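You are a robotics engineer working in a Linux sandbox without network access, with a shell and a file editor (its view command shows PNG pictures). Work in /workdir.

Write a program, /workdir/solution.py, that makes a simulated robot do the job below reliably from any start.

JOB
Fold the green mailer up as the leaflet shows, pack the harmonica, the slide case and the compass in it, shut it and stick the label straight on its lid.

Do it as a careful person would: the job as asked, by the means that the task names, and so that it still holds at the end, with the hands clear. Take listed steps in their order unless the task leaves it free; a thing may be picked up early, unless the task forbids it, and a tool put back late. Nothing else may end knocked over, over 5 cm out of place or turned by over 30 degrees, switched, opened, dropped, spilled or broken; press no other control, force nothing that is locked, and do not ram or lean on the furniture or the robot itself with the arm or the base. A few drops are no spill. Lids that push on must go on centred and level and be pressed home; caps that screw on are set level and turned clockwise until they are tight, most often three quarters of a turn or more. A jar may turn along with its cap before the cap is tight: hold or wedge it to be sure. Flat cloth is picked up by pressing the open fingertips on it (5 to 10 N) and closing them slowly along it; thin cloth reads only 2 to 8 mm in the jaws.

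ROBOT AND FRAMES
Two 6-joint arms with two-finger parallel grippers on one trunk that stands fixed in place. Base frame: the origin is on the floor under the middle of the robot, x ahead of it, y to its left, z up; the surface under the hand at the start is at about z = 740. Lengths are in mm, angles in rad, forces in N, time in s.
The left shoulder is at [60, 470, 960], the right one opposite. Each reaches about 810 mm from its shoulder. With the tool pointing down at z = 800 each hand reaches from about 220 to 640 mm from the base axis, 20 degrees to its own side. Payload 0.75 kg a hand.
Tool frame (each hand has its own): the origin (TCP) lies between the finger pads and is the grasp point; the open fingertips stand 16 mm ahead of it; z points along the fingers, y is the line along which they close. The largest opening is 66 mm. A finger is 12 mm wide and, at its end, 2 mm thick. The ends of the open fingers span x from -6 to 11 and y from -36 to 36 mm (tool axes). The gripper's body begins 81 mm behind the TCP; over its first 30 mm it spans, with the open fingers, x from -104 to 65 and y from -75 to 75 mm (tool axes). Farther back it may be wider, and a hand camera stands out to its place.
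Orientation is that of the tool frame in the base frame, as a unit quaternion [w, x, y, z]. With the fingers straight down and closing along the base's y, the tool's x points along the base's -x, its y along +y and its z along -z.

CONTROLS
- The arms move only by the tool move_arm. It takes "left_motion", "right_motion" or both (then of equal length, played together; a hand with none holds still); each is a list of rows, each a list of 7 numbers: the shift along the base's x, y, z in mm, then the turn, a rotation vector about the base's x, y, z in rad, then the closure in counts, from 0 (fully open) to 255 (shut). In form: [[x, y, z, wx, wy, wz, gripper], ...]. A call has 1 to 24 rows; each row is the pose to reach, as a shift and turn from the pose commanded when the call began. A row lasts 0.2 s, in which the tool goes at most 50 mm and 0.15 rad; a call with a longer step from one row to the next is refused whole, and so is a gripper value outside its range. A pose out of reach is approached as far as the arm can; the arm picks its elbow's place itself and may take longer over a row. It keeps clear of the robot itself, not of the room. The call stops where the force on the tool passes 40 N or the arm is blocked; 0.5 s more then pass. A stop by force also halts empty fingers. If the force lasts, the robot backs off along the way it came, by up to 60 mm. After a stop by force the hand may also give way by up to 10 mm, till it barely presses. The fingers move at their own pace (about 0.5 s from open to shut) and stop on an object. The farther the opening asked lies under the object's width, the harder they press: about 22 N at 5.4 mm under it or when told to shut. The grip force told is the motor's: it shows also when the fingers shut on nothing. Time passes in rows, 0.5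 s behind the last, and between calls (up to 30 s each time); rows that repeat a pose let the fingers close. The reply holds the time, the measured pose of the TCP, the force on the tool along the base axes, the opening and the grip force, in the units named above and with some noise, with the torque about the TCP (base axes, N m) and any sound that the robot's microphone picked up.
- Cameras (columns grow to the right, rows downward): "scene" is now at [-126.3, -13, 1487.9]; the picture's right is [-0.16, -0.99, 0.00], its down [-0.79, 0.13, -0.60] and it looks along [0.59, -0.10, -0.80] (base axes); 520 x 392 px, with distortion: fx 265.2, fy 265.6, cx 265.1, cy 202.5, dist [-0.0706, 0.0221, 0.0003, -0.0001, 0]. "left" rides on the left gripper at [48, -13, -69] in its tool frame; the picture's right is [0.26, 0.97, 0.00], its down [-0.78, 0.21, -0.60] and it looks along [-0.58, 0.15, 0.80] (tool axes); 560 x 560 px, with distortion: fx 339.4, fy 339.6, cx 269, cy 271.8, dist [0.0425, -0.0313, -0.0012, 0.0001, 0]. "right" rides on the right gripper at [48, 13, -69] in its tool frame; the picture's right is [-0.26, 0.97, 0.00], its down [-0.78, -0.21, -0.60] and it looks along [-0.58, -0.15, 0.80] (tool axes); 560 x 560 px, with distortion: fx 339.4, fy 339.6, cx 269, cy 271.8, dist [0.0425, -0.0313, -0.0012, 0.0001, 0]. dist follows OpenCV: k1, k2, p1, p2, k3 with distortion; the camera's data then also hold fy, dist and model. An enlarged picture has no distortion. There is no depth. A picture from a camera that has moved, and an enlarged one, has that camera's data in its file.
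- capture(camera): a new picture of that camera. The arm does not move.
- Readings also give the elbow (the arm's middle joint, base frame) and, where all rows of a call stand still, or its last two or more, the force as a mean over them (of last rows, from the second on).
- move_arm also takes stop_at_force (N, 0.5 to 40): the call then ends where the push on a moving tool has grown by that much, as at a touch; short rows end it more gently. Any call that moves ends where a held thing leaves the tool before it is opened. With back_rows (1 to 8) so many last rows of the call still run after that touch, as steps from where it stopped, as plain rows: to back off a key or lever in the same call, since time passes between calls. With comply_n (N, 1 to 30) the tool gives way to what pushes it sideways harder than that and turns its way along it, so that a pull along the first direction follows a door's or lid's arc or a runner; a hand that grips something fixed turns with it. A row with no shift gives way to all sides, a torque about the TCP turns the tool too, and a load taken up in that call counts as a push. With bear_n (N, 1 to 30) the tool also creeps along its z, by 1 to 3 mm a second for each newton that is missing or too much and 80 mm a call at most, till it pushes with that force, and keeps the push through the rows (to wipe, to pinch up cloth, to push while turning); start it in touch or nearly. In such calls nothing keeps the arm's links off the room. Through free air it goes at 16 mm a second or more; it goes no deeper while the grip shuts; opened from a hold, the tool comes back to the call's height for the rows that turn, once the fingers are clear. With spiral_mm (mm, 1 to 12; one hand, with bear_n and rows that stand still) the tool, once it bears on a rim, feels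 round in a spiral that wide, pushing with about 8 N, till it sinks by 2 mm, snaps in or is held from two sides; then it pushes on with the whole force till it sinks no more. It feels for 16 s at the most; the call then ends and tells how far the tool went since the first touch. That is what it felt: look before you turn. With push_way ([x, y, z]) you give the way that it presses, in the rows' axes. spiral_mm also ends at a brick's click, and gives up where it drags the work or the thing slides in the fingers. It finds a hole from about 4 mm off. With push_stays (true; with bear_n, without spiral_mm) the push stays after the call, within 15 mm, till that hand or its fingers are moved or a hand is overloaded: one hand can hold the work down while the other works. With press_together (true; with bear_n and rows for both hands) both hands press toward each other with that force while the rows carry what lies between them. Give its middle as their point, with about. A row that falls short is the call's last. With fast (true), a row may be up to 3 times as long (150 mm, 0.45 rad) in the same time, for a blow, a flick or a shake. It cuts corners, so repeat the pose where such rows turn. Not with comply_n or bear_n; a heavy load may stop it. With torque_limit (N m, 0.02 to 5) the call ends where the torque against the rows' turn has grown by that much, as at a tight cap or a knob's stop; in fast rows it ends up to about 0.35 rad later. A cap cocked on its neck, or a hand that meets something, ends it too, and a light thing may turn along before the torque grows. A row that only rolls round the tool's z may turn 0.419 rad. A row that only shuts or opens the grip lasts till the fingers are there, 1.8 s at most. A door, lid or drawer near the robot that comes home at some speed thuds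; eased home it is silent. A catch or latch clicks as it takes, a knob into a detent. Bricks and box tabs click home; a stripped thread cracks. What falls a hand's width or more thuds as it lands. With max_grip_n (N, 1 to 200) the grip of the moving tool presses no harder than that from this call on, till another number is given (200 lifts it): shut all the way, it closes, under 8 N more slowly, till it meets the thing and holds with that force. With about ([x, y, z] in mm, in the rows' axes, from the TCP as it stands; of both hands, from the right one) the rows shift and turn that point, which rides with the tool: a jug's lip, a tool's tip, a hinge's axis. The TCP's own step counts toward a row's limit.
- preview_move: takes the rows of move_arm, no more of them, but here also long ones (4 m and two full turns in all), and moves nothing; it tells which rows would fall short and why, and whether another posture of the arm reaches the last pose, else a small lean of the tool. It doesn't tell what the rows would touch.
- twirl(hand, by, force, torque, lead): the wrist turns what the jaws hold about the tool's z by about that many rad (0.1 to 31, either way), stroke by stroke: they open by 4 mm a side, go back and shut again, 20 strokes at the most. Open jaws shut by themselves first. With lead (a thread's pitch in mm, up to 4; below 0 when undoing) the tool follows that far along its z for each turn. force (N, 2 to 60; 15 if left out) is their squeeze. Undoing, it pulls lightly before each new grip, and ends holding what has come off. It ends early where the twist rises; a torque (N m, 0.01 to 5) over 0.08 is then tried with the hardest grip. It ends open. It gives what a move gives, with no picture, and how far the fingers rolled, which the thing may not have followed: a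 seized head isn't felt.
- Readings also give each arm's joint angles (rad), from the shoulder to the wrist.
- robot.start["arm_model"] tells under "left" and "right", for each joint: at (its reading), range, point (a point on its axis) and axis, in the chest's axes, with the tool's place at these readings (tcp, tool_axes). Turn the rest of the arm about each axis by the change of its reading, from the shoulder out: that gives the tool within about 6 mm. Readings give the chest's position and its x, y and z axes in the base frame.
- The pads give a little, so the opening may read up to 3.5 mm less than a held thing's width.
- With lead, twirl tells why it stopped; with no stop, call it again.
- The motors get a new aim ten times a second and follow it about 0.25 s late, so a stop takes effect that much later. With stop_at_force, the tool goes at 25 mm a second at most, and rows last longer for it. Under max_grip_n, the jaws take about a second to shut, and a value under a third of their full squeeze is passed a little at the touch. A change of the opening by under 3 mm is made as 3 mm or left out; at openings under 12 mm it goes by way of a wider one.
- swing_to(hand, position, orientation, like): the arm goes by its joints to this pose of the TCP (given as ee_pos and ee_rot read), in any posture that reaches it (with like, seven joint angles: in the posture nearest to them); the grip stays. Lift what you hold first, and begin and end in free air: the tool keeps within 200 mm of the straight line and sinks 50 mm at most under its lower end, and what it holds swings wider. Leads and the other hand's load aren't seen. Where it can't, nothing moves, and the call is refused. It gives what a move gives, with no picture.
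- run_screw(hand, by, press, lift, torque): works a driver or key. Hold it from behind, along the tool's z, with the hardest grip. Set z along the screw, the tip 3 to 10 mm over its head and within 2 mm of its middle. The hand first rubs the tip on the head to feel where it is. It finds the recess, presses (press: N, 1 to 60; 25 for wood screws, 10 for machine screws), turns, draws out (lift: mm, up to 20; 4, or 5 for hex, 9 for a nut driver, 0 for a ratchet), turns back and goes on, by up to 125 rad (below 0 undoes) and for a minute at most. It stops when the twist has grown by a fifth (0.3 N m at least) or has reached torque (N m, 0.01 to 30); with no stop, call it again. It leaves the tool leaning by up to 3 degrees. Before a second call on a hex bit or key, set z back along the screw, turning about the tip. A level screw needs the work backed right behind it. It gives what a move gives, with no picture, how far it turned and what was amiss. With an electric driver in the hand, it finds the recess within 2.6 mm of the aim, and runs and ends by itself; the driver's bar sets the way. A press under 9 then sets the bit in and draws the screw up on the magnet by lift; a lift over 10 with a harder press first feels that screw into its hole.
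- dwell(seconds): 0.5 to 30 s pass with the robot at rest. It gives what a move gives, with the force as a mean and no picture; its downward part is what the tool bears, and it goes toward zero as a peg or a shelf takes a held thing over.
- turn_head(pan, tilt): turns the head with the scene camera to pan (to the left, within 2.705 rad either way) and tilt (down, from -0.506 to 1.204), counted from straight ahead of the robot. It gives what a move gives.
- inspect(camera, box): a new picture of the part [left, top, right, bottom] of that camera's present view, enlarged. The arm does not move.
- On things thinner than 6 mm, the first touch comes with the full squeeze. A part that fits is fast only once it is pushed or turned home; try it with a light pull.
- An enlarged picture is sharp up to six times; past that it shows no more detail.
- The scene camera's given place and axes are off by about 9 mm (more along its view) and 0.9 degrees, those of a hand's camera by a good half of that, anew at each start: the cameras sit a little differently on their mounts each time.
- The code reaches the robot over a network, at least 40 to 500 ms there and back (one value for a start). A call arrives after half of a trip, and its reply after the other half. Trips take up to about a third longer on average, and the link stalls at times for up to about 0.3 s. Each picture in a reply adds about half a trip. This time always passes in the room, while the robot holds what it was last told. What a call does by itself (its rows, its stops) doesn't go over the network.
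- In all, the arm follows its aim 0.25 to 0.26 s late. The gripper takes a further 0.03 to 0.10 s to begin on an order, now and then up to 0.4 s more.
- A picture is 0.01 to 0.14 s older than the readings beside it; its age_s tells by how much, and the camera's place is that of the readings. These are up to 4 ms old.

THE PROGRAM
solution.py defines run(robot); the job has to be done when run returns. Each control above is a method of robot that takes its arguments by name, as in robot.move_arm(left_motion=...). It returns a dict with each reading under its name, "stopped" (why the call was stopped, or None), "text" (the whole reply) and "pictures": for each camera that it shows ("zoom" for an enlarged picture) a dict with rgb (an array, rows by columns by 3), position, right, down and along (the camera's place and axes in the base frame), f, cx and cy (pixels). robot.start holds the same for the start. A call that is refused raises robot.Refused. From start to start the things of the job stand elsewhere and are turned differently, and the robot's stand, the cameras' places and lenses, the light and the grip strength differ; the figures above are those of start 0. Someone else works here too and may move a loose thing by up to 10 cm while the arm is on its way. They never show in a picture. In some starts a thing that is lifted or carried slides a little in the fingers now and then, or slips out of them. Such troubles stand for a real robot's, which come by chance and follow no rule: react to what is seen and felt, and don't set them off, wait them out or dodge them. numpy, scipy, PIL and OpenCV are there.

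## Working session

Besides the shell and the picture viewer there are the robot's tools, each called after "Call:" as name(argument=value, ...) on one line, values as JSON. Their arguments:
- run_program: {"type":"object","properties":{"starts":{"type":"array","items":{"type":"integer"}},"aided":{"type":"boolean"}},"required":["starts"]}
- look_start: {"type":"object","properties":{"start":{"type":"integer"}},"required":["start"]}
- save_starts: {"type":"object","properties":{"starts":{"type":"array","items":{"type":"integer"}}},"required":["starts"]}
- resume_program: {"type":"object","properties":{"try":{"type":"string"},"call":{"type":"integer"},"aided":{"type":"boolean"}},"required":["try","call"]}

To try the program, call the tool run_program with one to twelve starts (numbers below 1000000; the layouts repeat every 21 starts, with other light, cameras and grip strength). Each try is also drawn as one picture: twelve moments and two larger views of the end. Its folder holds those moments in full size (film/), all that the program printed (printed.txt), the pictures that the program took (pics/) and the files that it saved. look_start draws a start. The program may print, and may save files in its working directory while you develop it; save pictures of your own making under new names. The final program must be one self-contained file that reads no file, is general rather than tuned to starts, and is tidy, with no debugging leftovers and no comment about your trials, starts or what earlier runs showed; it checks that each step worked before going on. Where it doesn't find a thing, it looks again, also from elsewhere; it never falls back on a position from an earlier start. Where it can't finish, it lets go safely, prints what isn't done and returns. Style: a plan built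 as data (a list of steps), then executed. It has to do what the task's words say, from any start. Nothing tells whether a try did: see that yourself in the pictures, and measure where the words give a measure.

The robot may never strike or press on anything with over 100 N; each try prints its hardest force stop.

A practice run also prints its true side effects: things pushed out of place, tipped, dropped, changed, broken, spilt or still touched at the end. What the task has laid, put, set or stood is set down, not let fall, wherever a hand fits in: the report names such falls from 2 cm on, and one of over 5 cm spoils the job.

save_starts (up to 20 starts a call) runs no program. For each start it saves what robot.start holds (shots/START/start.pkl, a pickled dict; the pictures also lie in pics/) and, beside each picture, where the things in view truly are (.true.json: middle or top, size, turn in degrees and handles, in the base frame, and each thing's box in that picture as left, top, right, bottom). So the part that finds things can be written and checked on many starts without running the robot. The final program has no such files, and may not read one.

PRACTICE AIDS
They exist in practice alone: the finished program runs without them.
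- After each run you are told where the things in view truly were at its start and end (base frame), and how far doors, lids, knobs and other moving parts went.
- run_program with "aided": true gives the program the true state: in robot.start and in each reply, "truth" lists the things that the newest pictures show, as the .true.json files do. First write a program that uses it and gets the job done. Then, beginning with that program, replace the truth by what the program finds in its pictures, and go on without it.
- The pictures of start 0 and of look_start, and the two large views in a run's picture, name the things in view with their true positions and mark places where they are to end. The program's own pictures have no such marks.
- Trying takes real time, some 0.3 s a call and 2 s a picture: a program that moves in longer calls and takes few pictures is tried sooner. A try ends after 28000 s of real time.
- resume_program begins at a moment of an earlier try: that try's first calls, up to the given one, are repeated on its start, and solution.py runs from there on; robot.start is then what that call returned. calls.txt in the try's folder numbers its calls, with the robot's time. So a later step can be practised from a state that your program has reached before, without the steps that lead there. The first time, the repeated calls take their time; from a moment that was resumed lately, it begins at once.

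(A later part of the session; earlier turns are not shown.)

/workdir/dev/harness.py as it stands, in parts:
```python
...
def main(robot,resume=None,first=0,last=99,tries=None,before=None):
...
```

```bash
cd /workdir; cat > solution.py <<'EOF'
import sys; sys.path.insert(0,'/workdir/dev')
from harness import *
def run(robot): main(robot)
EOF
cp solution.py dev/stub.py; cat src/75_packing.py src/80_lid.py src/85_label.py src/55_survey.py
```

```text
# ---------------------------------------------------------------- step: pack an item

Place = namedtuple("Place", "tip picked laid turns play")  # play: how far it can slide in the fingers and stay held
ALONG, CROSSWISE = leaning(0, 0, 0), rot_x(10) @ sideways(0, True)
PLACES = {
    "harmonica": Place((0, 33, 16), ALONG, rot_x(30) @ ALONG, (0, 180), (45, 12)),
    "slide case": Place((-32, -16, 10), CROSSWISE, CROSSWISE, range(0, 360, 90), (8, 25)),
    "compass": Place((35, -16, 10), CROSSWISE, CROSSWISE, range(0, 360, 30), (8, 15)),
}
OVER_MAILER = Aim(np.array([0, -25, 130.0]), rot_x(15) @ sideways(0, True), OPEN)
GRASP_HEIGHT, GENTLE_GRIP = 6.0, 13
CLOSE_FIT, EXPECTED_FIT = .42, .22  # how well a hand camera's view has to fit: anywhere, and where the item should be


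def best_grasp(job, name, block):
    """The grasp in the item's own frame that leaves the joints and the fingers the most room."""
    others = cKDTree(np.vstack([card_points(job.pose, job.state),
                                *[thing.points() for n, thing in job.things.items() if n not in (name, "board")]]))
    balls = hand_balls(OPEN)

    def merit(grasp):
        aim = grasp.based(block.pose, RIGHT)
        room = (free_room(others, aim.tip + (balls[:, :3] - TIP) @ aim.axes.T) - balls[:, 3]).min()
        return min(freedom(RIGHT, [aim, aim.shifted(100 * UP)]), 20 + 2 * room)

    return max((Aim(np.array([0, 0, block.base + GRASP_HEIGHT]), rot_z(turn) @ PLACES[name].picked, OPEN)
                for turn in PLACES[name].turns), key=merit)


def seen_at(view, name, place, tolerance):
    seen = find_item(view, name, around(place, max(ITEMS[name].size) / 2 + 25), EXPECTED_FIT)
    return seen if seen and np.linalg.norm(seen.pose[:2] - place[:2]) < tolerance else None


def holds(job, name):
    return abs(job.rig.arms[RIGHT].width - ITEMS[name].size[1]) < 6


def pick(job, name):
    """Take an item, after a last look at it from close by."""
    block = job.locate_item(name)
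    grasp = best_grasp(job, name, block)
    job.travel(RIGHT, grasp.shifted(90 * UP), pose=block.pose)
    job.move(RIGHT, grasp.shifted(70 * UP), grasp.shifted(26 * UP), pose=block.pose, step=20)
    seen = seen_at(job.hand_picture(RIGHT), name, block.pose, 12)
    note(job, name, block, seen)
    demand(seen, f"the {name} was moved")
    symmetry = np.radians(PLACES[name].turns[1])
    turned = 0 if ITEMS[name].round else (seen.pose[2] - block.pose[2] + symmetry / 2) % symmetry - symmetry / 2
    pose = np.r_[seen.pose[:2], block.pose[2] + turned]
    job.move(RIGHT, grasp.shifted(18 * UP), grasp, pose=pose, step=6)
    job.move(RIGHT, grasp.opened(0), pose=pose, hold=3, max_grip_n=GENTLE_GRIP)
    demand(holds(job, name), f"the {name} is not between the fingers")
    del job.things[name]
    job.load[RIGHT], job.taken_from = [(x, 0, 13, 30) for x in (-30, 0, 30)], job.rig.arms[RIGHT].aim
    job.move(RIGHT, grasp.opened(0).shifted(110 * UP), pose=pose, step=20)


def release(job, opening, way):
    """Open the right hand and take it away, along its fingers."""
    arm = job.rig.arms[RIGHT]
    job.rig.move({RIGHT: [arm.aim.opened(opening)]}, hold=2, max_grip_n=200)
    job.load[RIGHT], job.taken_from = (), None
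    job.rig.move({RIGHT: [arm.aim.backed(way)]}, step=20)


def offset_in_hand(job, name):
    """How far the held item has slid from between the fingertips, in the mailer's axes."""
    view, hand = job.hand_picture(RIGHT), job.rig.arms[RIGHT].true_aim()
    rot = PLACES[name].picked @ hand.axes.T
    view = placed(view, rot @ (view["position"] - hand.tip) + (TABLE + GRASP_HEIGHT) * UP, rot @ camera_axes(view))
    fit, x, y, _ = match_item(view, ITEMS[name], around((0, 0), 80), 0, [0], 1, PLACES[name].play)
    note(job, 'in hand', fit, x, y)
    return np.array([x, y, 0]) * (fit > CLOSE_FIT and np.hypot(x, y) > 5)


def lies_in_mailer(job, name):
    """Whether the item hides the green floor at its place, or is seen elsewhere in the mailer."""
    job.hover({RIGHT: OVER_MAILER})
    job.move(RIGHT, OVER_MAILER)
    view, size = job.hand_picture(RIGHT), ITEMS[name].size
    top = lattice(*[np.linspace(-.4 * s, .4 * s, 15) for s in size[:2]], [size[2]]) + [*PLACES[name].tip[:2], CARD]
    green = map_coordinates(green_and_hidden(view)[0], project(view, to_world(job.pose, top)).T[::-1], order=1)
    note(job, name, 'green', green.mean())
    if green.mean() < .8:
        return True
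    seen = find_item(view, name, around(job.pose, 100), CLOSE_FIT)
    return seen and (abs(to_local(job.pose, [*seen.pose[:2], 0])[:2]) < (85, 52)).all()


def pack(job, name):
    if name not in job.things and lies_in_mailer(job, name):
        return
    laid = Aim(np.array(PLACES[name].tip, float), PLACES[name].laid, 0)
    make_room(job, (RIGHT, [laid, laid.backed(125)]), *lid_work())
    pick(job, name)
    job.hover({RIGHT: laid.backed(125)})
    demand(holds(job, name), f"the {name} slipped out")
    laid = laid.shifted(-offset_in_hand(job, name))
    job.move(RIGHT, laid.backed(90), laid.backed(15), step=15)
    job.rig.settle(RIGHT)
    demand(holds(job, name), f"the {name} slipped out")
    job.move(RIGHT, laid, step=5)
    release(job, ITEMS[name].size[1] + 8, 110)
    job.covered = lattice((-65, 65), (-30, 48), (20,))
    demand(lies_in_mailer(job, name), f"the {name} is not in the mailer")

# ---------------------------------------------------------------- steps: the tuck flap and the lid

UPRIGHT = {"back": 90}
FLAP_CREASED = 22  # the scene camera sees the folded flap nearly edge on, which blurs its angle


def round_flap(angle, width, down=0):
    """The jaws round the tuck flap of the upright lid."""
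    rot, shift = fold_frames({**UPRIGHT, "flap": angle})["flap"]
    return Aim(rot @ [0, 239.5, CARD / 2] + shift, rot @ rot_x(-90) @ leaning(0, 20, 0), width, -down * UP)


def over_corner(lid, flap, down, back=22, gap=0, tilt=None, width=None):
    """One fingertip on the lid, back mm from the flap's crease. Unless the hand's tilt and
    opening are given, the other one is on the flap and holds it at its angle."""
    folds = {**UPRIGHT, "lid": lid, "flap": flap}
    on_lid = on_panel(folds, "lid", 0, 224.5 - back, -CARD / 2 - gap)
    if tilt is None:
        span = on_lid - on_panel(folds, "flap", 0, 224.5 + 34, -CARD / 2)
        tilt, width = np.degrees(np.arctan2(span[2], span[1])), np.linalg.norm(span)
    return by_finger(on_lid, rot_x(tilt) @ ALONG, width, rot_x(tilt) @ DEEP, -down * UP)


def onto_corner(lid):
    return [over_corner(lid + more, 60, down, back, gap, lid, width) for more, down, back, gap, width in (
        (0, 0, -45, 11, 46), (2, 2, -20, 11, 46), (5, 5, 0, 11, 50), (10, 8, 20, 4, 44))]


def tucking(lid):
    return over_corner(lid, 118, np.interp(lid, (13, 50), (9, 5)))


CLOSING = [over_corner(71, 105, 4, tilt=35, width=55), over_corner(74, 100, 4, tilt=10, width=OPEN),
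           over_corner(90, 90, 4, tilt=10, width=OPEN), over_corner(90, 90, 12, tilt=10, width=OPEN)]


def lid_work():
    return [(RIGHT, [round_flap(0, 40).backed(80), *[round_flap(a, 0) for a in (0, 30, 45, 102)]]),
            (RIGHT, [onto_corner(0)[0].backed(35), *map(tucking, (13, 36, 68)), *CLOSING[:3]])]


def fold_flap(job):
    make_room(job, *lid_work())
    start, opening = (45, 56) if job.state["flap"] > FLAP_CREASED else (0, 40)
    job.hover({RIGHT: round_flap(start, opening).backed(80)})
    job.move(RIGHT, round_flap(start, opening).backed(62), round_flap(start, opening), step=15)
    job.rig.settle(RIGHT)
    job.move(RIGHT, round_flap(start, 0), hold=4, max_grip_n=22)
    demand(1 < job.rig.arms[RIGHT].width < 7, "the flap is not between the fingers")
    job.move(RIGHT, *[round_flap(a, 0, 6) for a in np.linspace(start, 102, 10)], step=6, turn=.06)
    job.rig.wait(16)
    demand(job.rig.arms[RIGHT].width > 1, "the flap slipped from the fingers")
    job.move(RIGHT, *[round_flap(a, 0, 4) for a in np.linspace(102, 70, 5)], round_flap(68, 0), step=6, turn=.08)
    job.move(RIGHT, round_flap(68, 24), hold=1, max_grip_n=200)
    job.move(RIGHT, round_flap(68, 24).backed(70), step=20)
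    job.state["flap"] = 58
    job.park()
    job.look("flap")
    demand(job.state["flap"] > FLAP_CREASED, "the flap springs back too far")
    job.state["flap"] = 58


def tuck_flap(job, lid):
    """Grip lid and flap over their corner, which holds the flap in, and bring both down into the mailer."""
    above, *way = onto_corner(lid)
    job.hover({RIGHT: above.backed(35)})
    job.move(RIGHT, above.backed(20), above, step=15)
    job.rig.settle(RIGHT)
    job.move(RIGHT, *way, step=6); peek(job, 'down')
    demand(job.rig.arms[RIGHT].miss() < 10, "the fingers do not get over the lid's corner")
    job.move(RIGHT, tucking(lid + 13), step=3); peek(job, 'grip')
    job.move(RIGHT, *map(tucking, np.linspace(lid + 13, 68, 8)), step=6, turn=.06); peek(job, '68')
    job.move(RIGHT, CLOSING[0], step=4)


def shut_lid(job):
    make_room(job, *lid_work())
    if job.state["lid"] < 62:
        tuck_flap(job, min(job.state["lid"], 46))
    else:
        job.hover({RIGHT: CLOSING[1].shifted(50 * UP)})
    job.move(RIGHT, *CLOSING[1:], step=4); peek(job, 'shut')
    job.rig.wait(15)
    job.move(RIGHT, job.here(RIGHT).pushing((0, 0, 0)).shifted(70 * UP), step=10)
    job.state.update(lid=90, flap=90)
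    job.park()
    job.look("lid")
    demand(job.state["lid"] > 85, "the lid does not stay shut")
    job.covered = lattice((-33, 33), (-44, 44), (LID_TOP,))


# ---------------------------------------------------------------- steps: the label

LID_TOP = 58.5
LABEL_PLACE = 18 * ACROSS  # right of the lid's middle, as the leaflet shows
Hold = namedtuple("Hold", "aside free swivel")  # where, how far from its end and how slantwise the label is held
MEANT_HOLD = Hold(0, 65.5, 78)
SHOWING, SHOWING_HEIGHT = np.array([330, 0, SQUARE]), 240


def at_label(y, z, width, pitch=58, hold=MEANT_HOLD):
    """The jaws one above the other, pointing along the label, with the lower fingertip at (y, z)."""
    axes = rot_x(-pitch) @ tool_axes([*cos_sin(hold.swivel), 0], -UP)
    return by_finger(np.array([hold.aside, y, z]), axes, width, -UP)


def laying(hold, slope, lift=0, width=0, back=0):
    """The held end of the label while its far end lies on the lid."""
    cos, sin = cos_sin(slope)
    length = hold.free - np.interp(slope, (9, 34), (1.5, 0))
    aim = at_label(LABEL_SIZE[1] / 2 - length * cos - back, LID_TOP + length * sin + lift, width, 42, hold)
    return aim.shifted(LEFT * LABEL_PLACE)


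def dab(y, tilt=42, middle=LABEL_PLACE):
    """The shut fingertips come down on the label's middle line and press."""
    touch = Aim(middle + [0, y, LID_TOP + 3], leaning(0, tilt, 0), 0)
    return [touch.shifted(11 * UP), touch, touch.pushing(-6 * UP)]


def label_seen(job, place, height):
    corners = around(place, 90)
    return find_label(job.zoom_on(corners, height), corners, height)


def take_label(job):
    """Pinch the end that hangs over the feeder, while lifting it."""
    label = job.locate_label()
    job.travel(LEFT, at_label(-55, 150, 50), pose=label)
    job.move(LEFT, at_label(-55, 120, 50), at_label(-52, 62, 50), pose=label, step=20)
    job.rig.settle(LEFT)
    job.move(LEFT, at_label(-32, 62, 50), at_label(-30, 71, 50), at_label(-27, 78, 46), pose=label, step=4)
    job.move(LEFT, at_label(-27, 82, 20), at_label(-28, 88, 0), pose=label, step=3, hold=4, max_grip_n=20)
    job.move(LEFT, at_label(-32, 105, 0), at_label(-32, 160, 0), pose=label, step=6)


def measure_hold(job):
    """Show the held label to the scene camera."""
    job.load[LEFT] = [(0, 0, 50, 40)]
    job.travel(LEFT, at_label(-28, SHOWING_HEIGHT, 0, 0), pose=SHOWING)
    hand = job.rig.arms[LEFT].true_aim()
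    label = label_seen(job, SHOWING, hand.tip[2] - TABLE)
    note(job, label, job.robot.T.get('label'))
    if label is None:
        job.load[LEFT] = ()
        raise Failed("the label is not between the fingers")
    hand = hand.seen_from(label, LEFT)
    return Hold(hand.tip[0], LABEL_SIZE[1] / 2 - hand.tip[1], np.degrees(np.arctan2(*hand.axes[1::-1, 2])))


def lay_label(job):
    """Set the label's far end on the lid, lower the rest, and let go while the other hand holds it down."""
    make_room(job, (LEFT, [laying(MEANT_HOLD, 42, 70), laying(MEANT_HOLD, 9, 0, 14, 30)]), (RIGHT, dab(32) + dab(-33)))
    if label_seen(job, job.pose, LID_TOP) is not None:
        return
    if not job.load[LEFT]:
        take_label(job)
    hold = measure_hold(job); note(job, hold)
    job.hover({LEFT: laying(hold, 42, 70)})
    job.move(LEFT, laying(hold, 42, 12), step=12)
    job.rig.settle(LEFT)
    job.load[LEFT] = ()
    job.move(LEFT, laying(hold, 42, -2), *[laying(hold, slope) for slope in (34, 26, 18, 9)], step=4)
    job.travel(RIGHT, dab(40)[0].shifted(35 * UP).backed(50))
    job.move(RIGHT, *dab(32), dab(32)[0], *dab(16), step=6, hold=2)
    job.move(LEFT, laying(hold, 9, 0, 14), hold=2, max_grip_n=200)
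    job.move(LEFT, laying(hold, 9, 0, 14, 10), laying(hold, 9, 0, 14, 30), step=3)
    job.move(LEFT, laying(hold, 9, 60, 14, 50), step=15)
    job.park(LEFT)
    lift_off(job, RIGHT, approach=70 * UP)
    job.park()
    job.look()
    demand(label_seen(job, job.pose, LID_TOP) is not None, "the label does not lie on the lid")


def press_label(job):
    """Press the label on from its far end to its near one, and see that it lies straight."""
    job.park()
    job.look()
    label = label_seen(job, job.pose, LID_TOP)
    demand(label is not None, "the label does not lie on the lid")
    dabs = [dab(y, 20, np.zeros(3)) for y in np.linspace(33, -33, 8)]
    job.travel(RIGHT, dabs[0][0].shifted(50 * UP), pose=label)
    for aims in dabs:
        job.move(RIGHT, *aims, pose=label, step=6, hold=2)
        job.move(RIGHT, aims[0], pose=label)
    lift_off(job, RIGHT, approach=60 * UP)
    job.park()
    job.look()
    label = label_seen(job, job.pose, LID_TOP)
    note(job, label, job.pose, job.robot.T.get('label'))
    demand(label is not None and abs(label[2] - job.pose[2]) < np.radians(8), "the label is not straight")
    demand(job.state["lid"] > 85, "the lid has come open")

# ---------------------------------------------------------------- step: get to know the room

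Viewpoint = namedtuple("Viewpoint", "swivel tilt roll ahead aside distance")
VIEWPOINTS = [Viewpoint(*v) for v in (
    (20, 15, 0, 60, 80, 330), (70, 10, -50, 0, 40, 300), (80, 35, 40, 60, 60, 260), (45, 0, 70, 40, 100, 330),
    (90, 25, -100, 20, 120, 260), (60, 30, 0, -20, 150, 220), (30, 20, -130, 40, 120, 300))]


def view_aim(side, pose, view):
    axes = rot_z(side * view.swivel) @ rot_y(-view.tilt) @ rot_z(-side * view.roll) @ DOWN
    target = np.array([pose[0] + view.ahead, pose[1] - side * view.aside, TABLE])
    tip = target - axes @ (view.distance * unit([-.35, -.1 * side, .93]) + [48, 0, -69] - TIP)
    tip[0] = max(tip[0], 290)
    inward = unit((shoulder(side) - tip) * [1, 1, 0])
    aims = [Aim(tip + d * inward, axes) for d in range(0, 200, 10)]
    return next((aim for aim in aims if freedom(side, [aim]) > 14), None)


def survey(job):
    """Find the blank and the things, and learn the arms' and cameras' errors from views of the blank."""
    job.park(RIGHT, LEFT)
    job.rig.read(job.robot.turn_head(pan=0.0, tilt=.95))
    job.search()
    job.look()
    job.locate_things()
    first_pose, sightings = job.pose, []
    for side in HAND:
        arm = job.rig.arms[side]
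        for viewpoint in VIEWPOINTS:
            aim = view_aim(side, job.pose, viewpoint)
            if aim is None:
                continue
            job.go(side, aim)
            view = job.robot.capture(camera=HAND[side])["pictures"][HAND[side]]
            match = match_outline(hand_view(side, arm.joints, view, arm.errors), job.pose, (.08, 15))
            if match:
                sightings.append((side, arm.joints, view, match))
                job.pose = solve_errors(job.rig, sightings, job.pose, first_pose)
        job.park(side)
        if sum(s[0] == side for s in sightings) < 4:
            raise Failed("too few views of the blank")
    pose, job.pose = job.pose, first_pose
    job.look()
    if np.linalg.norm((job.pose - first_pose) * [1, 1, 200]) > 3:
        raise Failed("the blank was moved")
    job.pose = pose
    for _ in range(2):
        match = match_outline(job.zoom(card_points(pose, {})), pose, (.02, 10))
        if match is None:
            raise Failed("the blank is not to be made out")
        job.scene_error = job.scene_error + match.change
    job.locate_things()
```

Call:
run_program(starts=[50,100,101,102,103,104,105,106,107,108], aided=true)

```text
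start 50: the program ran to its end; ended at 1190 s after 718 calls; force stops 0; side effects: none; picture: runs/110_start50/film.png
truly, at the start (base frame, mm): green mailer middle [281.0, -88.0, 741.0], turned -72.0 degrees; harmonica middle [530.0, -332.0, 757.0], turned -2.0 degrees; green mailer inside top [285.0, -86.0, 743.0], turned -72.0 degrees; slide case middle [495.0, -499.0, 756.0], turned -1.0 degrees; compass middle [542.0, -418.0, 756.0], turned -25.0 degrees; label middle [357.0, 317.0, 815.0], turned -99.0 degrees; green mailer left back ear middle [324.0, 52.0, 741.0], turned to 0.0 degrees (shut 90.0, open 0.0); green mailer left outer wall middle [241.0, 34.0, 741.0], turned to -0.0 degrees (shut 90.0, open 0.0); green mailer left wall top middle [231.0, 64.0, 741.0], turned to 0.0 degrees (shut 90.0, open 0.0); green mailer back wall middle [362.0, -61.0, 741.0], turned to -0.0 degrees (shut 90.0, open 0.0); green mailer left inner wall middle [222.0, 95.0, 741.0], turned to 0.0 degrees (shut 90.0, open 0.0); green mailer left lid wing middle [409.0, 68.0, 741.0], turned to 0.0 degrees (shut 90.0, open 0.0); green mailer front wall middle [200.0, -114.0, 741.0], turned to 0.0 degrees (shut 90.0, open 0.0); green mailer lid middle [442.0, -35.0, 741.0], turned to -0.0 degrees (shut 90.0, open 0.0); green mailer right back ear middle [398.0, -176.0, 741.0], turned to 0.0 degrees (shut 90.0, open 0.0); green mailer right outer wall middle [320.0, -209.0, 741.0], turned to -0.0 degrees (shut 90.0, open 0.0)
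truly, at the end (base frame, mm): green mailer middle [407.0, -2.0, 741.0], turned -88.0 degrees; green mailer inside top [411.0, -2.0, 743.0], turned -88.0 degrees; label middle [415.0, -16.0, 800.0], turned -88.0 degrees; label feeder middle [401.0, 310.0, 777.0], turned -99.0 degrees; keepsake board middle [523.0, -416.0, 744.0], turned -5.0 degrees; green mailer right wall top middle [411.0, -97.0, 799.0], turned to 93.7 degrees (shut 90.0, open 0.0); green mailer left wall top middle [403.0, 93.0, 800.0], turned to 80.0 degrees (shut 90.0, open 0.0); green mailer left front ear middle [372.0, 92.0, 769.0], turned to 89.5 degrees (shut 90.0, open 0.0); green mailer right outer wall middle [411.0, -101.0, 771.0], turned to 89.5 degrees (shut 90.0, open 0.0); green mailer left outer wall middle [403.0, 96.0, 771.0], turned to 89.6 degrees (shut 90.0, open 0.0); green mailer right inner wall middle [411.0, -93.0, 771.0], turned to 85.6 degrees (shut 90.0, open 0.0); green mailer right lid wing middle [411.0, -88.0, 776.0], turned to 92.1 degrees (shut 90.0, open 0.0); green mailer left inner wall middle [404.0, 89.0, 772.0], turned to 99.2 degrees (shut 90.0, open 0.0); green mailer left lid wing middle [404.0, 82.0, 776.0], turned to 96.5 degrees (shut 90.0, open 0.0); green mailer right back ear middle [442.0, -96.0, 769.0], turned to 89.5 degrees (shut 90.0, open 0.0); green mailer left back ear middle [434.0, 94.0, 769.0], turned to 89.5 degrees (shut 90.0, open 0.0)
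truly, parts that move: green mailer left back ear turns from 90 (shut) to 0 (open) degrees: 0 at the start, -1.2 to 156.3 on the way, 89.5 at the end; green mailer left outer wall turns from 90 (shut) to 0 (open) degrees: -0 at the start, -0 to 90.5 on the way, 89.6 at the end; green mailer left wall top turns from 90 (shut) to 0 (open) degrees: 0 at the start, -0.1 to 98.3 on the way, 80 at the end; green mailer back wall turns from 90 (shut) to 0 (open) degrees: -0 at the start, -0.1 to 138.2 on the way, 91.1 at the end; green mailer left inner wall turns from 90 (shut) to 0 (open) degrees: 0 at the start, -0.1 to 106.7 on the way, 99.2 at the end; green mailer left lid wing turns from 90 (shut) to 0 (open) degrees: 0 at the start, -4.2 to 162.9 on the way, 96.5 at the end; green mailer front wall turns from 90 (shut) to 0 (open) degrees: 0 at the start, 0 to 140.9 on the way, 89.4 at the end; green mailer lid turns from 90 (shut) to 0 (open) degrees: -0 at the start, -3.6 to 91.5 on the way, 91.3 at the end
ok to 18 @718 403,-2,-88.3 d[ 1.5 -1.2  0.3] F=90/? B=90/? L=93/? T=90/? lfe=90/89 lbe=90/? lo=90/89 lr=180/80+-1 lw=96/? rfe=92/89 rbe=89/? ro=90/89 rr=180/93+85 rw=93/92

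start 100: the program ran to its end; ended at 1249 s after 734 calls; force stops 0; side effects: none; picture: runs/110_start100/film.png
truly, at the start (base frame, mm): green mailer middle [346.0, -84.0, 741.0], turned -55.0 degrees; harmonica middle [626.0, -477.0, 757.0], turned -138.0 degrees; green mailer inside top [350.0, -82.0, 743.0], turned -55.0 degrees; slide case middle [534.0, -333.0, 756.0], turned -137.0 degrees; compass middle [557.0, -424.0, 756.0], turned -161.0 degrees; label middle [403.0, 354.0, 815.0], turned -85.0 degrees; green mailer left outer wall middle [274.0, 21.0, 741.0], turned to -0.0 degrees (shut 90.0, open 0.0); green mailer left wall top middle [256.0, 48.0, 741.0], turned to 0.0 degrees (shut 90.0, open 0.0); green mailer left back ear middle [348.0, 62.0, 741.0], turned to 0.0 degrees (shut 90.0, open 0.0); green mailer left inner wall middle [238.0, 74.0, 741.0], turned to 0.0 degrees (shut 90.0, open 0.0); green mailer left front ear middle [209.0, -33.0, 741.0], turned to -0.0 degrees (shut 90.0, open 0.0); green mailer back wall middle [417.0, -35.0, 741.0], turned to -0.0 degrees (shut 90.0, open 0.0); green mailer front wall middle [276.0, -132.0, 741.0], turned to 0.0 degrees (shut 90.0, open 0.0); green mailer right front ear middle [345.0, -230.0, 741.0], turned to -0.0 degrees (shut 90.0, open 0.0); green mailer right inner wall middle [455.0, -242.0, 741.0], turned to 0.0 degrees (shut 90.0, open 0.0); green mailer left lid wing middle [425.0, 102.0, 741.0], turned to 0.0 degrees (shut 90.0, open 0.0)
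truly, at the end (base frame, mm): green mailer middle [404.0, 9.0, 741.0], turned -88.0 degrees; green mailer inside top [408.0, 9.0, 743.0], turned -88.0 degrees; slide case middle [392.0, 42.0, 751.0], turned -179.0 degrees; label middle [406.0, -8.0, 799.0], turned -88.0 degrees; label feeder middle [447.0, 358.0, 777.0], turned -85.0 degrees; keepsake board middle [571.0, -410.0, 744.0], turned -141.0 degrees; green mailer left wall top middle [400.0, 104.0, 800.0], turned to 79.7 degrees (shut 90.0, open 0.0); green mailer left front ear middle [369.0, 103.0, 769.0], turned to 89.5 degrees (shut 90.0, open 0.0); green mailer left outer wall middle [400.0, 108.0, 771.0], turned to 89.6 degrees (shut 90.0, open 0.0); green mailer left inner wall middle [401.0, 101.0, 772.0], turned to 99.5 degrees (shut 90.0, open 0.0); green mailer right wall top middle [407.0, -86.0, 799.0], turned to 93.4 degrees (shut 90.0, open 0.0); green mailer left lid wing middle [401.0, 94.0, 776.0], turned to 96.1 degrees (shut 90.0, open 0.0); green mailer left back ear middle [432.0, 105.0, 769.0], turned to 89.5 degrees (shut 90.0, open 0.0); green mailer right front ear middle [375.0, -87.0, 769.0], turned to 89.5 degrees (shut 90.0, open 0.0); green mailer right outer wall middle [407.0, -89.0, 771.0], turned to 89.5 degrees (shut 90.0, open 0.0); green mailer right inner wall middle [406.0, -82.0, 771.0], turned to 85.9 degrees (shut 90.0, open 0.0)
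truly, parts that move: green mailer left outer wall turns from 90 (shut) to 0 (open) degrees: -0 at the start, -0 to 90.5 on the way, 89.6 at the end; green mailer left wall top turns from 90 (shut) to 0 (open) degrees: 0 at the start, 0 to 98 on the way, 79.7 at the end; green mailer left back ear turns from 90 (shut) to 0 (open) degrees: 0 at the start, -1.2 to 152.9 on the way, 89.5 at the end; green mailer left inner wall turns from 90 (shut) to 0 (open) degrees: 0 at the start, 0 to 107.7 on the way, 99.5 at the end; green mailer left front ear turns from 90 (shut) to 0 (open) degrees: -0 at the start, -18.3 to 148.1 on the way, 89.5 at the end; green mailer back wall turns from 90 (shut) to 0 (open) degrees: -0 at the start, -0 to 138.2 on the way, 90.9 at the end; green mailer front wall turns from 90 (shut) to 0 (open) degrees: 0 at the start, 0 to 142.9 on the way, 89.4 at the end; green mailer right front ear turns from 90 (shut) to 0 (open) degrees: -0 at the start, -18.3 to 147.9 on the way, 89.5 at the end
ok to 18 @734 405,12,-87.8 d[-0.7  0.6 -0.2] F=90/? B=90/? L=93/? T=90/? lfe=90/89 lbe=90/89 lo=90/89 lr=180/79+99 lw=96/96 rfe=91/89 rbe=91/? ro=90/? rr=180/93+-1 rw=94/?

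start 101: the program ran to its end; ended at 1318 s after 667 calls; force stops 0; side effects: none; picture: runs/110_start101/film.png
truly, at the start (base frame, mm): green mailer middle [295.0, -22.0, 741.0], turned -115.0 degrees; harmonica middle [305.0, -449.0, 757.0], turned 168.0 degrees; green mailer inside top [299.0, -24.0, 743.0], turned -115.0 degrees; slide case middle [368.0, -289.0, 756.0], turned 169.0 degrees; compass middle [307.0, -361.0, 756.0], turned 145.0 degrees; label middle [348.0, 353.0, 815.0], turned -55.0 degrees; green mailer left outer wall middle [350.0, 93.0, 741.0], turned to -0.0 degrees (shut 90.0, open 0.0); green mailer left back ear middle [422.0, 50.0, 741.0], turned to 0.0 degrees (shut 90.0, open 0.0); green mailer back wall middle [373.0, -59.0, 741.0], turned to -0.0 degrees (shut 90.0, open 0.0); green mailer left wall top middle [363.0, 122.0, 741.0], turned to 0.0 degrees (shut 90.0, open 0.0); green mailer left front ear middle [270.0, 122.0, 741.0], turned to -0.0 degrees (shut 90.0, open 0.0); green mailer left inner wall middle [377.0, 151.0, 741.0], turned to 0.0 degrees (shut 90.0, open 0.0); green mailer front wall middle [218.0, 14.0, 741.0], turned to 0.0 degrees (shut 90.0, open 0.0); green mailer left lid wing middle [495.0, 3.0, 741.0], turned to 0.0 degrees (shut 90.0, open 0.0); keepsake board middle [327.0, -366.0, 744.0], turned 165.0 degrees; green mailer lid middle [448.0, -95.0, 741.0], turned to -0.0 degrees (shut 90.0, open 0.0)
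truly, at the end (base frame, mm): green mailer middle [395.0, 19.0, 741.0], turned -85.0 degrees; harmonica middle [435.0, 31.0, 752.0], turned -85.0 degrees; green mailer inside top [399.0, 19.0, 743.0], turned -85.0 degrees; slide case middle [378.0, 53.0, 751.0], turned -86.0 degrees; label middle [397.0, 2.0, 799.0], turned -85.0 degrees; label feeder middle [385.0, 379.0, 777.0], turned -55.0 degrees; keepsake board middle [327.0, -366.0, 744.0], turned 165.0 degrees; green mailer left wall top middle [386.0, 114.0, 800.0], turned to 81.1 degrees (shut 90.0, open 0.0); green mailer left front ear middle [355.0, 111.0, 769.0], turned to 89.5 degrees (shut 90.0, open 0.0); green mailer left outer wall middle [386.0, 117.0, 771.0], turned to 89.6 degrees (shut 90.0, open 0.0); green mailer left inner wall middle [387.0, 110.0, 772.0], turned to 98.1 degrees (shut 90.0, open 0.0); green mailer right wall top middle [403.0, -76.0, 799.0], turned to 93.4 degrees (shut 90.0, open 0.0); green mailer left lid wing middle [388.0, 103.0, 776.0], turned to 96.2 degrees (shut 90.0, open 0.0); green mailer left back ear middle [417.0, 116.0, 769.0], turned to 89.5 degrees (shut 90.0, open 0.0); green mailer right front ear middle [371.0, -79.0, 769.0], turned to 89.5 degrees (shut 90.0, open 0.0); green mailer right outer wall middle [403.0, -79.0, 771.0], turned to 89.5 degrees (shut 90.0, open 0.0)
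truly, parts that move: green mailer left outer wall turns from 90 (shut) to 0 (open) degrees: -0 at the start, -0.1 to 90.5 on the way, 89.6 at the end; green mailer left back ear turns from 90 (shut) to 0 (open) degrees: 0 at the start, -1.2 to 154.3 on the way, 89.5 at the end; green mailer back wall turns from 90 (shut) to 0 (open) degrees: -0 at the start, -0 to 138.3 on the way, 91 at the end; green mailer left wall top turns from 90 (shut) to 0 (open) degrees: 0 at the start, 0 to 98.5 on the way, 81.1 at the end; green mailer left front ear turns from 90 (shut) to 0 (open) degrees: -0 at the start, -13.9 to 148.7 on the way, 89.5 at the end; green mailer left inner wall turns from 90 (shut) to 0 (open) degrees: 0 at the start, 0 to 109 on the way, 98.1 at the end; green mailer front wall turns from 90 (shut) to 0 (open) degrees: 0 at the start, 0 to 141.5 on the way, 89.4 at the end; green mailer left lid wing turns from 90 (shut) to 0 (open) degrees: 0 at the start, -2.2 to 161.2 on the way, 96.2 at the end
ok to 18 @667 399,12,-85.8 d[ 0.8 -1.7 -0. ] F=90/? B=90/? L=93/? T=90/? lfe=90/89 lbe=90/89 lo=90/89 lr=180/81+98 lw=96/96 rfe=89/89 rbe=90/? ro=90/? rr=180/93+-1 rw=96/?

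start 102: the program ran to its end; ended at 1172 s after 701 calls; force stops 0; side effects: none; picture: runs/110_start102/film.png
truly, at the start (base frame, mm): green mailer middle [341.0, 34.0, 741.0], turned -56.0 degrees; harmonica middle [383.0, -520.0, 757.0], turned 172.0 degrees; green mailer inside top [344.0, 36.0, 743.0], turned -56.0 degrees; slide case middle [436.0, -357.0, 756.0], turned 173.0 degrees; compass middle [380.0, -432.0, 756.0], turned 149.0 degrees; label middle [363.0, 324.0, 815.0], turned -82.0 degrees; green mailer front wall middle [270.0, -14.0, 741.0], turned to 0.0 degrees (shut 90.0, open 0.0); keepsake board middle [400.0, -436.0, 744.0], turned 169.0 degrees; green mailer right front ear middle [338.0, -113.0, 741.0], turned to -0.0 degrees (shut 90.0, open 0.0); green mailer left front ear middle [204.0, 86.0, 741.0], turned to -0.0 degrees (shut 90.0, open 0.0); green mailer right outer wall middle [412.0, -72.0, 741.0], turned to -0.0 degrees (shut 90.0, open 0.0); green mailer left outer wall middle [269.0, 139.0, 741.0], turned to -0.0 degrees (shut 90.0, open 0.0); green mailer back wall middle [412.0, 82.0, 741.0], turned to -0.0 degrees (shut 90.0, open 0.0); green mailer right wall top middle [430.0, -98.0, 741.0], turned to 0.0 degrees (shut 90.0, open 0.0); green mailer left wall top middle [251.0, 166.0, 741.0], turned to 0.0 degrees (shut 90.0, open 0.0); green mailer right back ear middle [478.0, -18.0, 741.0], turned to 0.0 degrees (shut 90.0, open 0.0)
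truly, at the end (base frame, mm): green mailer middle [393.0, 8.0, 741.0], turned -86.0 degrees; green mailer inside top [397.0, 9.0, 743.0], turned -86.0 degrees; slide case middle [376.0, 38.0, 751.0], turned 93.0 degrees; compass middle [382.0, -29.0, 751.0], turned 3.0 degrees; label middle [397.0, -7.0, 799.0], turned -86.0 degrees; label feeder middle [408.0, 330.0, 777.0], turned -82.0 degrees; keepsake board middle [400.0, -436.0, 744.0], turned 169.0 degrees; green mailer left wall top middle [387.0, 103.0, 800.0], turned to 80.1 degrees (shut 90.0, open 0.0); green mailer left front ear middle [355.0, 101.0, 769.0], turned to 89.5 degrees (shut 90.0, open 0.0); green mailer left outer wall middle [386.0, 107.0, 771.0], turned to 89.6 degrees (shut 90.0, open 0.0); green mailer left inner wall middle [387.0, 100.0, 772.0], turned to 99.1 degrees (shut 90.0, open 0.0); green mailer left lid wing middle [388.0, 93.0, 776.0], turned to 96.4 degrees (shut 90.0, open 0.0); green mailer left back ear middle [418.0, 105.0, 769.0], turned to 89.5 degrees (shut 90.0, open 0.0); green mailer right wall top middle [400.0, -86.0, 799.0], turned to 94.0 degrees (shut 90.0, open 0.0); green mailer right outer wall middle [400.0, -90.0, 771.0], turned to 89.5 degrees (shut 90.0, open 0.0); green mailer right inner wall middle [399.0, -83.0, 771.0], turned to 85.3 degrees (shut 90.0, open 0.0)
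truly, parts that move: green mailer front wall turns from 90 (shut) to 0 (open) degrees: 0 at the start, 0 to 141.9 on the way, 89.4 at the end; green mailer right front ear turns from 90 (shut) to 0 (open) degrees: -0 at the start, -14.7 to 145.9 on the way, 89.5 at the end; green mailer left front ear turns from 90 (shut) to 0 (open) degrees: -0 at the start, -14.7 to 152.2 on the way, 89.5 at the end; green mailer right outer wall turns from 90 (shut) to 0 (open) degrees: -0 at the start, -0 to 91.5 on the way, 89.5 at the end; green mailer left outer wall turns from 90 (shut) to 0 (open) degrees: -0 at the start, -0.3 to 90.7 on the way, 89.6 at the end; green mailer back wall turns from 90 (shut) to 0 (open) degrees: -0 at the start, -0 to 138.7 on the way, 90.9 at the end; green mailer right wall top turns from 90 (shut) to 0 (open) degrees: 0 at the start, 0 to 98.5 on the way, 94 at the end; green mailer left wall top turns from 90 (shut) to 0 (open) degrees: 0 at the start, 0 to 98.1 on the way, 80.1 at the end
ok to 18 @701 397,13,-85.2 d[ 0.6  0.5 -0.1] F=90/? B=90/? L=93/? T=90/? lfe=90/89 lbe=90/89 lo=90/89 lr=180/80+99 lw=98/96 rfe=90/89 rbe=92/? ro=90/? rr=180/94+-1 rw=91/?

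start 103: the program ran to its end; ended at 1187 s after 680 calls; force stops 0; side effects: none; picture: runs/110_start103/film.png
truly, at the start (base frame, mm): green mailer middle [315.0, 78.0, 741.0], turned -51.0 degrees; harmonica middle [491.0, -302.0, 757.0], turned -5.0 degrees; green mailer inside top [318.0, 81.0, 743.0], turned -51.0 degrees; slide case middle [448.0, -468.0, 756.0], turned -4.0 degrees; compass middle [500.0, -389.0, 756.0], turned -28.0 degrees; label middle [339.0, 392.0, 815.0], turned -100.0 degrees; green mailer back wall middle [382.0, 132.0, 741.0], turned to -0.0 degrees (shut 90.0, open 0.0); green mailer front wall middle [248.0, 25.0, 741.0], turned to 0.0 degrees (shut 90.0, open 0.0); green mailer right outer wall middle [394.0, -21.0, 741.0], turned to -0.0 degrees (shut 90.0, open 0.0); green mailer right back ear middle [455.0, 37.0, 741.0], turned to 0.0 degrees (shut 90.0, open 0.0); green mailer left outer wall middle [235.0, 178.0, 741.0], turned to -0.0 degrees (shut 90.0, open 0.0); green mailer right wall top middle [415.0, -47.0, 741.0], turned to 0.0 degrees (shut 90.0, open 0.0); green mailer right front ear middle [324.0, -68.0, 741.0], turned to -0.0 degrees (shut 90.0, open 0.0); green mailer left back ear middle [306.0, 224.0, 741.0], turned to 0.0 degrees (shut 90.0, open 0.0); green mailer lid middle [447.0, 184.0, 741.0], turned to -0.0 degrees (shut 90.0, open 0.0); green mailer left wall top middle [215.0, 203.0, 741.0], turned to 0.0 degrees (shut 90.0, open 0.0)
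truly, at the end (base frame, mm): green mailer middle [394.0, 16.0, 741.0], turned -87.0 degrees; green mailer inside top [398.0, 16.0, 743.0], turned -87.0 degrees; label middle [398.0, 1.0, 799.0], turned -87.0 degrees; label feeder middle [383.0, 384.0, 777.0], turned -100.0 degrees; keepsake board middle [477.0, -387.0, 744.0], turned -8.0 degrees; green mailer left wall top middle [389.0, 111.0, 800.0], turned to 81.0 degrees (shut 90.0, open 0.0); green mailer left front ear middle [358.0, 109.0, 769.0], turned to 89.5 degrees (shut 90.0, open 0.0); green mailer left outer wall middle [389.0, 114.0, 771.0], turned to 89.6 degrees (shut 90.0, open 0.0); green mailer left inner wall middle [390.0, 107.0, 772.0], turned to 98.3 degrees (shut 90.0, open 0.0); green mailer left lid wing middle [391.0, 101.0, 776.0], turned to 95.2 degrees (shut 90.0, open 0.0); green mailer left back ear middle [421.0, 112.0, 769.0], turned to 89.5 degrees (shut 90.0, open 0.0); green mailer right wall top middle [399.0, -79.0, 799.0], turned to 93.2 degrees (shut 90.0, open 0.0); green mailer right outer wall middle [399.0, -83.0, 771.0], turned to 89.5 degrees (shut 90.0, open 0.0); green mailer right inner wall middle [399.0, -76.0, 771.0], turned to 86.1 degrees (shut 90.0, open 0.0)
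truly, parts that move: green mailer back wall turns from 90 (shut) to 0 (open) degrees: -0 at the start, -0 to 138.4 on the way, 91 at the end; green mailer front wall turns from 90 (shut) to 0 (open) degrees: 0 at the start, 0 to 144.5 on the way, 89.4 at the end; green mailer right outer wall turns from 90 (shut) to 0 (open) degrees: -0 at the start, -0 to 92 on the way, 89.5 at the end; green mailer right back ear turns from 90 (shut) to 0 (open) degrees: 0 at the start, -5.1 to 152.3 on the way, 89.5 at the end; green mailer left outer wall turns from 90 (shut) to 0 (open) degrees: -0 at the start, -0 to 90.5 on the way, 89.6 at the end; green mailer right wall top turns from 90 (shut) to 0 (open) degrees: 0 at the start, 0 to 98.9 on the way, 93.2 at the end; green mailer right front ear turns from 90 (shut) to 0 (open) degrees: -0 at the start, -22.7 to 147.1 on the way, 89.5 at the end; green mailer left back ear turns from 90 (shut) to 0 (open) degrees: 0 at the start, -1.2 to 152.6 on the way, 89.5 at the end
ok to 18 @680 408,16,-86.9 d[ 0.8 -0.8 -0.1] F=90/? B=90/? L=93/? T=90/? lfe=90/89 lbe=90/89 lo=90/89 lr=180/81+98 lw=96/95 rfe=89/89 rbe=89/? ro=90/? rr=180/93+-1 rw=94/?

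start 104: the program ran to its end; ended at 1312 s after 703 calls; force stops 0; side effects: none; picture: runs/110_start104/film.png
truly, at the start (base frame, mm): green mailer middle [307.0, -31.0, 741.0], turned -61.0 degrees; harmonica middle [403.0, -475.0, 757.0], turned 124.0 degrees; green mailer inside top [310.0, -29.0, 743.0], turned -61.0 degrees; slide case middle [559.0, -404.0, 756.0], turned 125.0 degrees; compass middle [466.0, -414.0, 756.0], turned 101.0 degrees; label middle [357.0, 308.0, 815.0], turned -78.0 degrees; keepsake board middle [476.0, -431.0, 744.0], turned 121.0 degrees; green mailer back wall middle [381.0, 11.0, 741.0], turned to -0.0 degrees (shut 90.0, open 0.0); green mailer left back ear middle [321.0, 115.0, 741.0], turned to 0.0 degrees (shut 90.0, open 0.0); green mailer lid middle [454.0, 52.0, 741.0], turned to -0.0 degrees (shut 90.0, open 0.0); green mailer left outer wall middle [244.0, 80.0, 741.0], turned to -0.0 degrees (shut 90.0, open 0.0); green mailer right inner wall middle [400.0, -198.0, 741.0], turned to 0.0 degrees (shut 90.0, open 0.0); green mailer left lid wing middle [402.0, 147.0, 741.0], turned to 0.0 degrees (shut 90.0, open 0.0); green mailer left wall top middle [228.0, 109.0, 741.0], turned to 0.0 degrees (shut 90.0, open 0.0); green mailer right front ear middle [292.0, -177.0, 741.0], turned to -0.0 degrees (shut 90.0, open 0.0); green mailer right wall top middle [385.0, -170.0, 741.0], turned to 0.0 degrees (shut 90.0, open 0.0)
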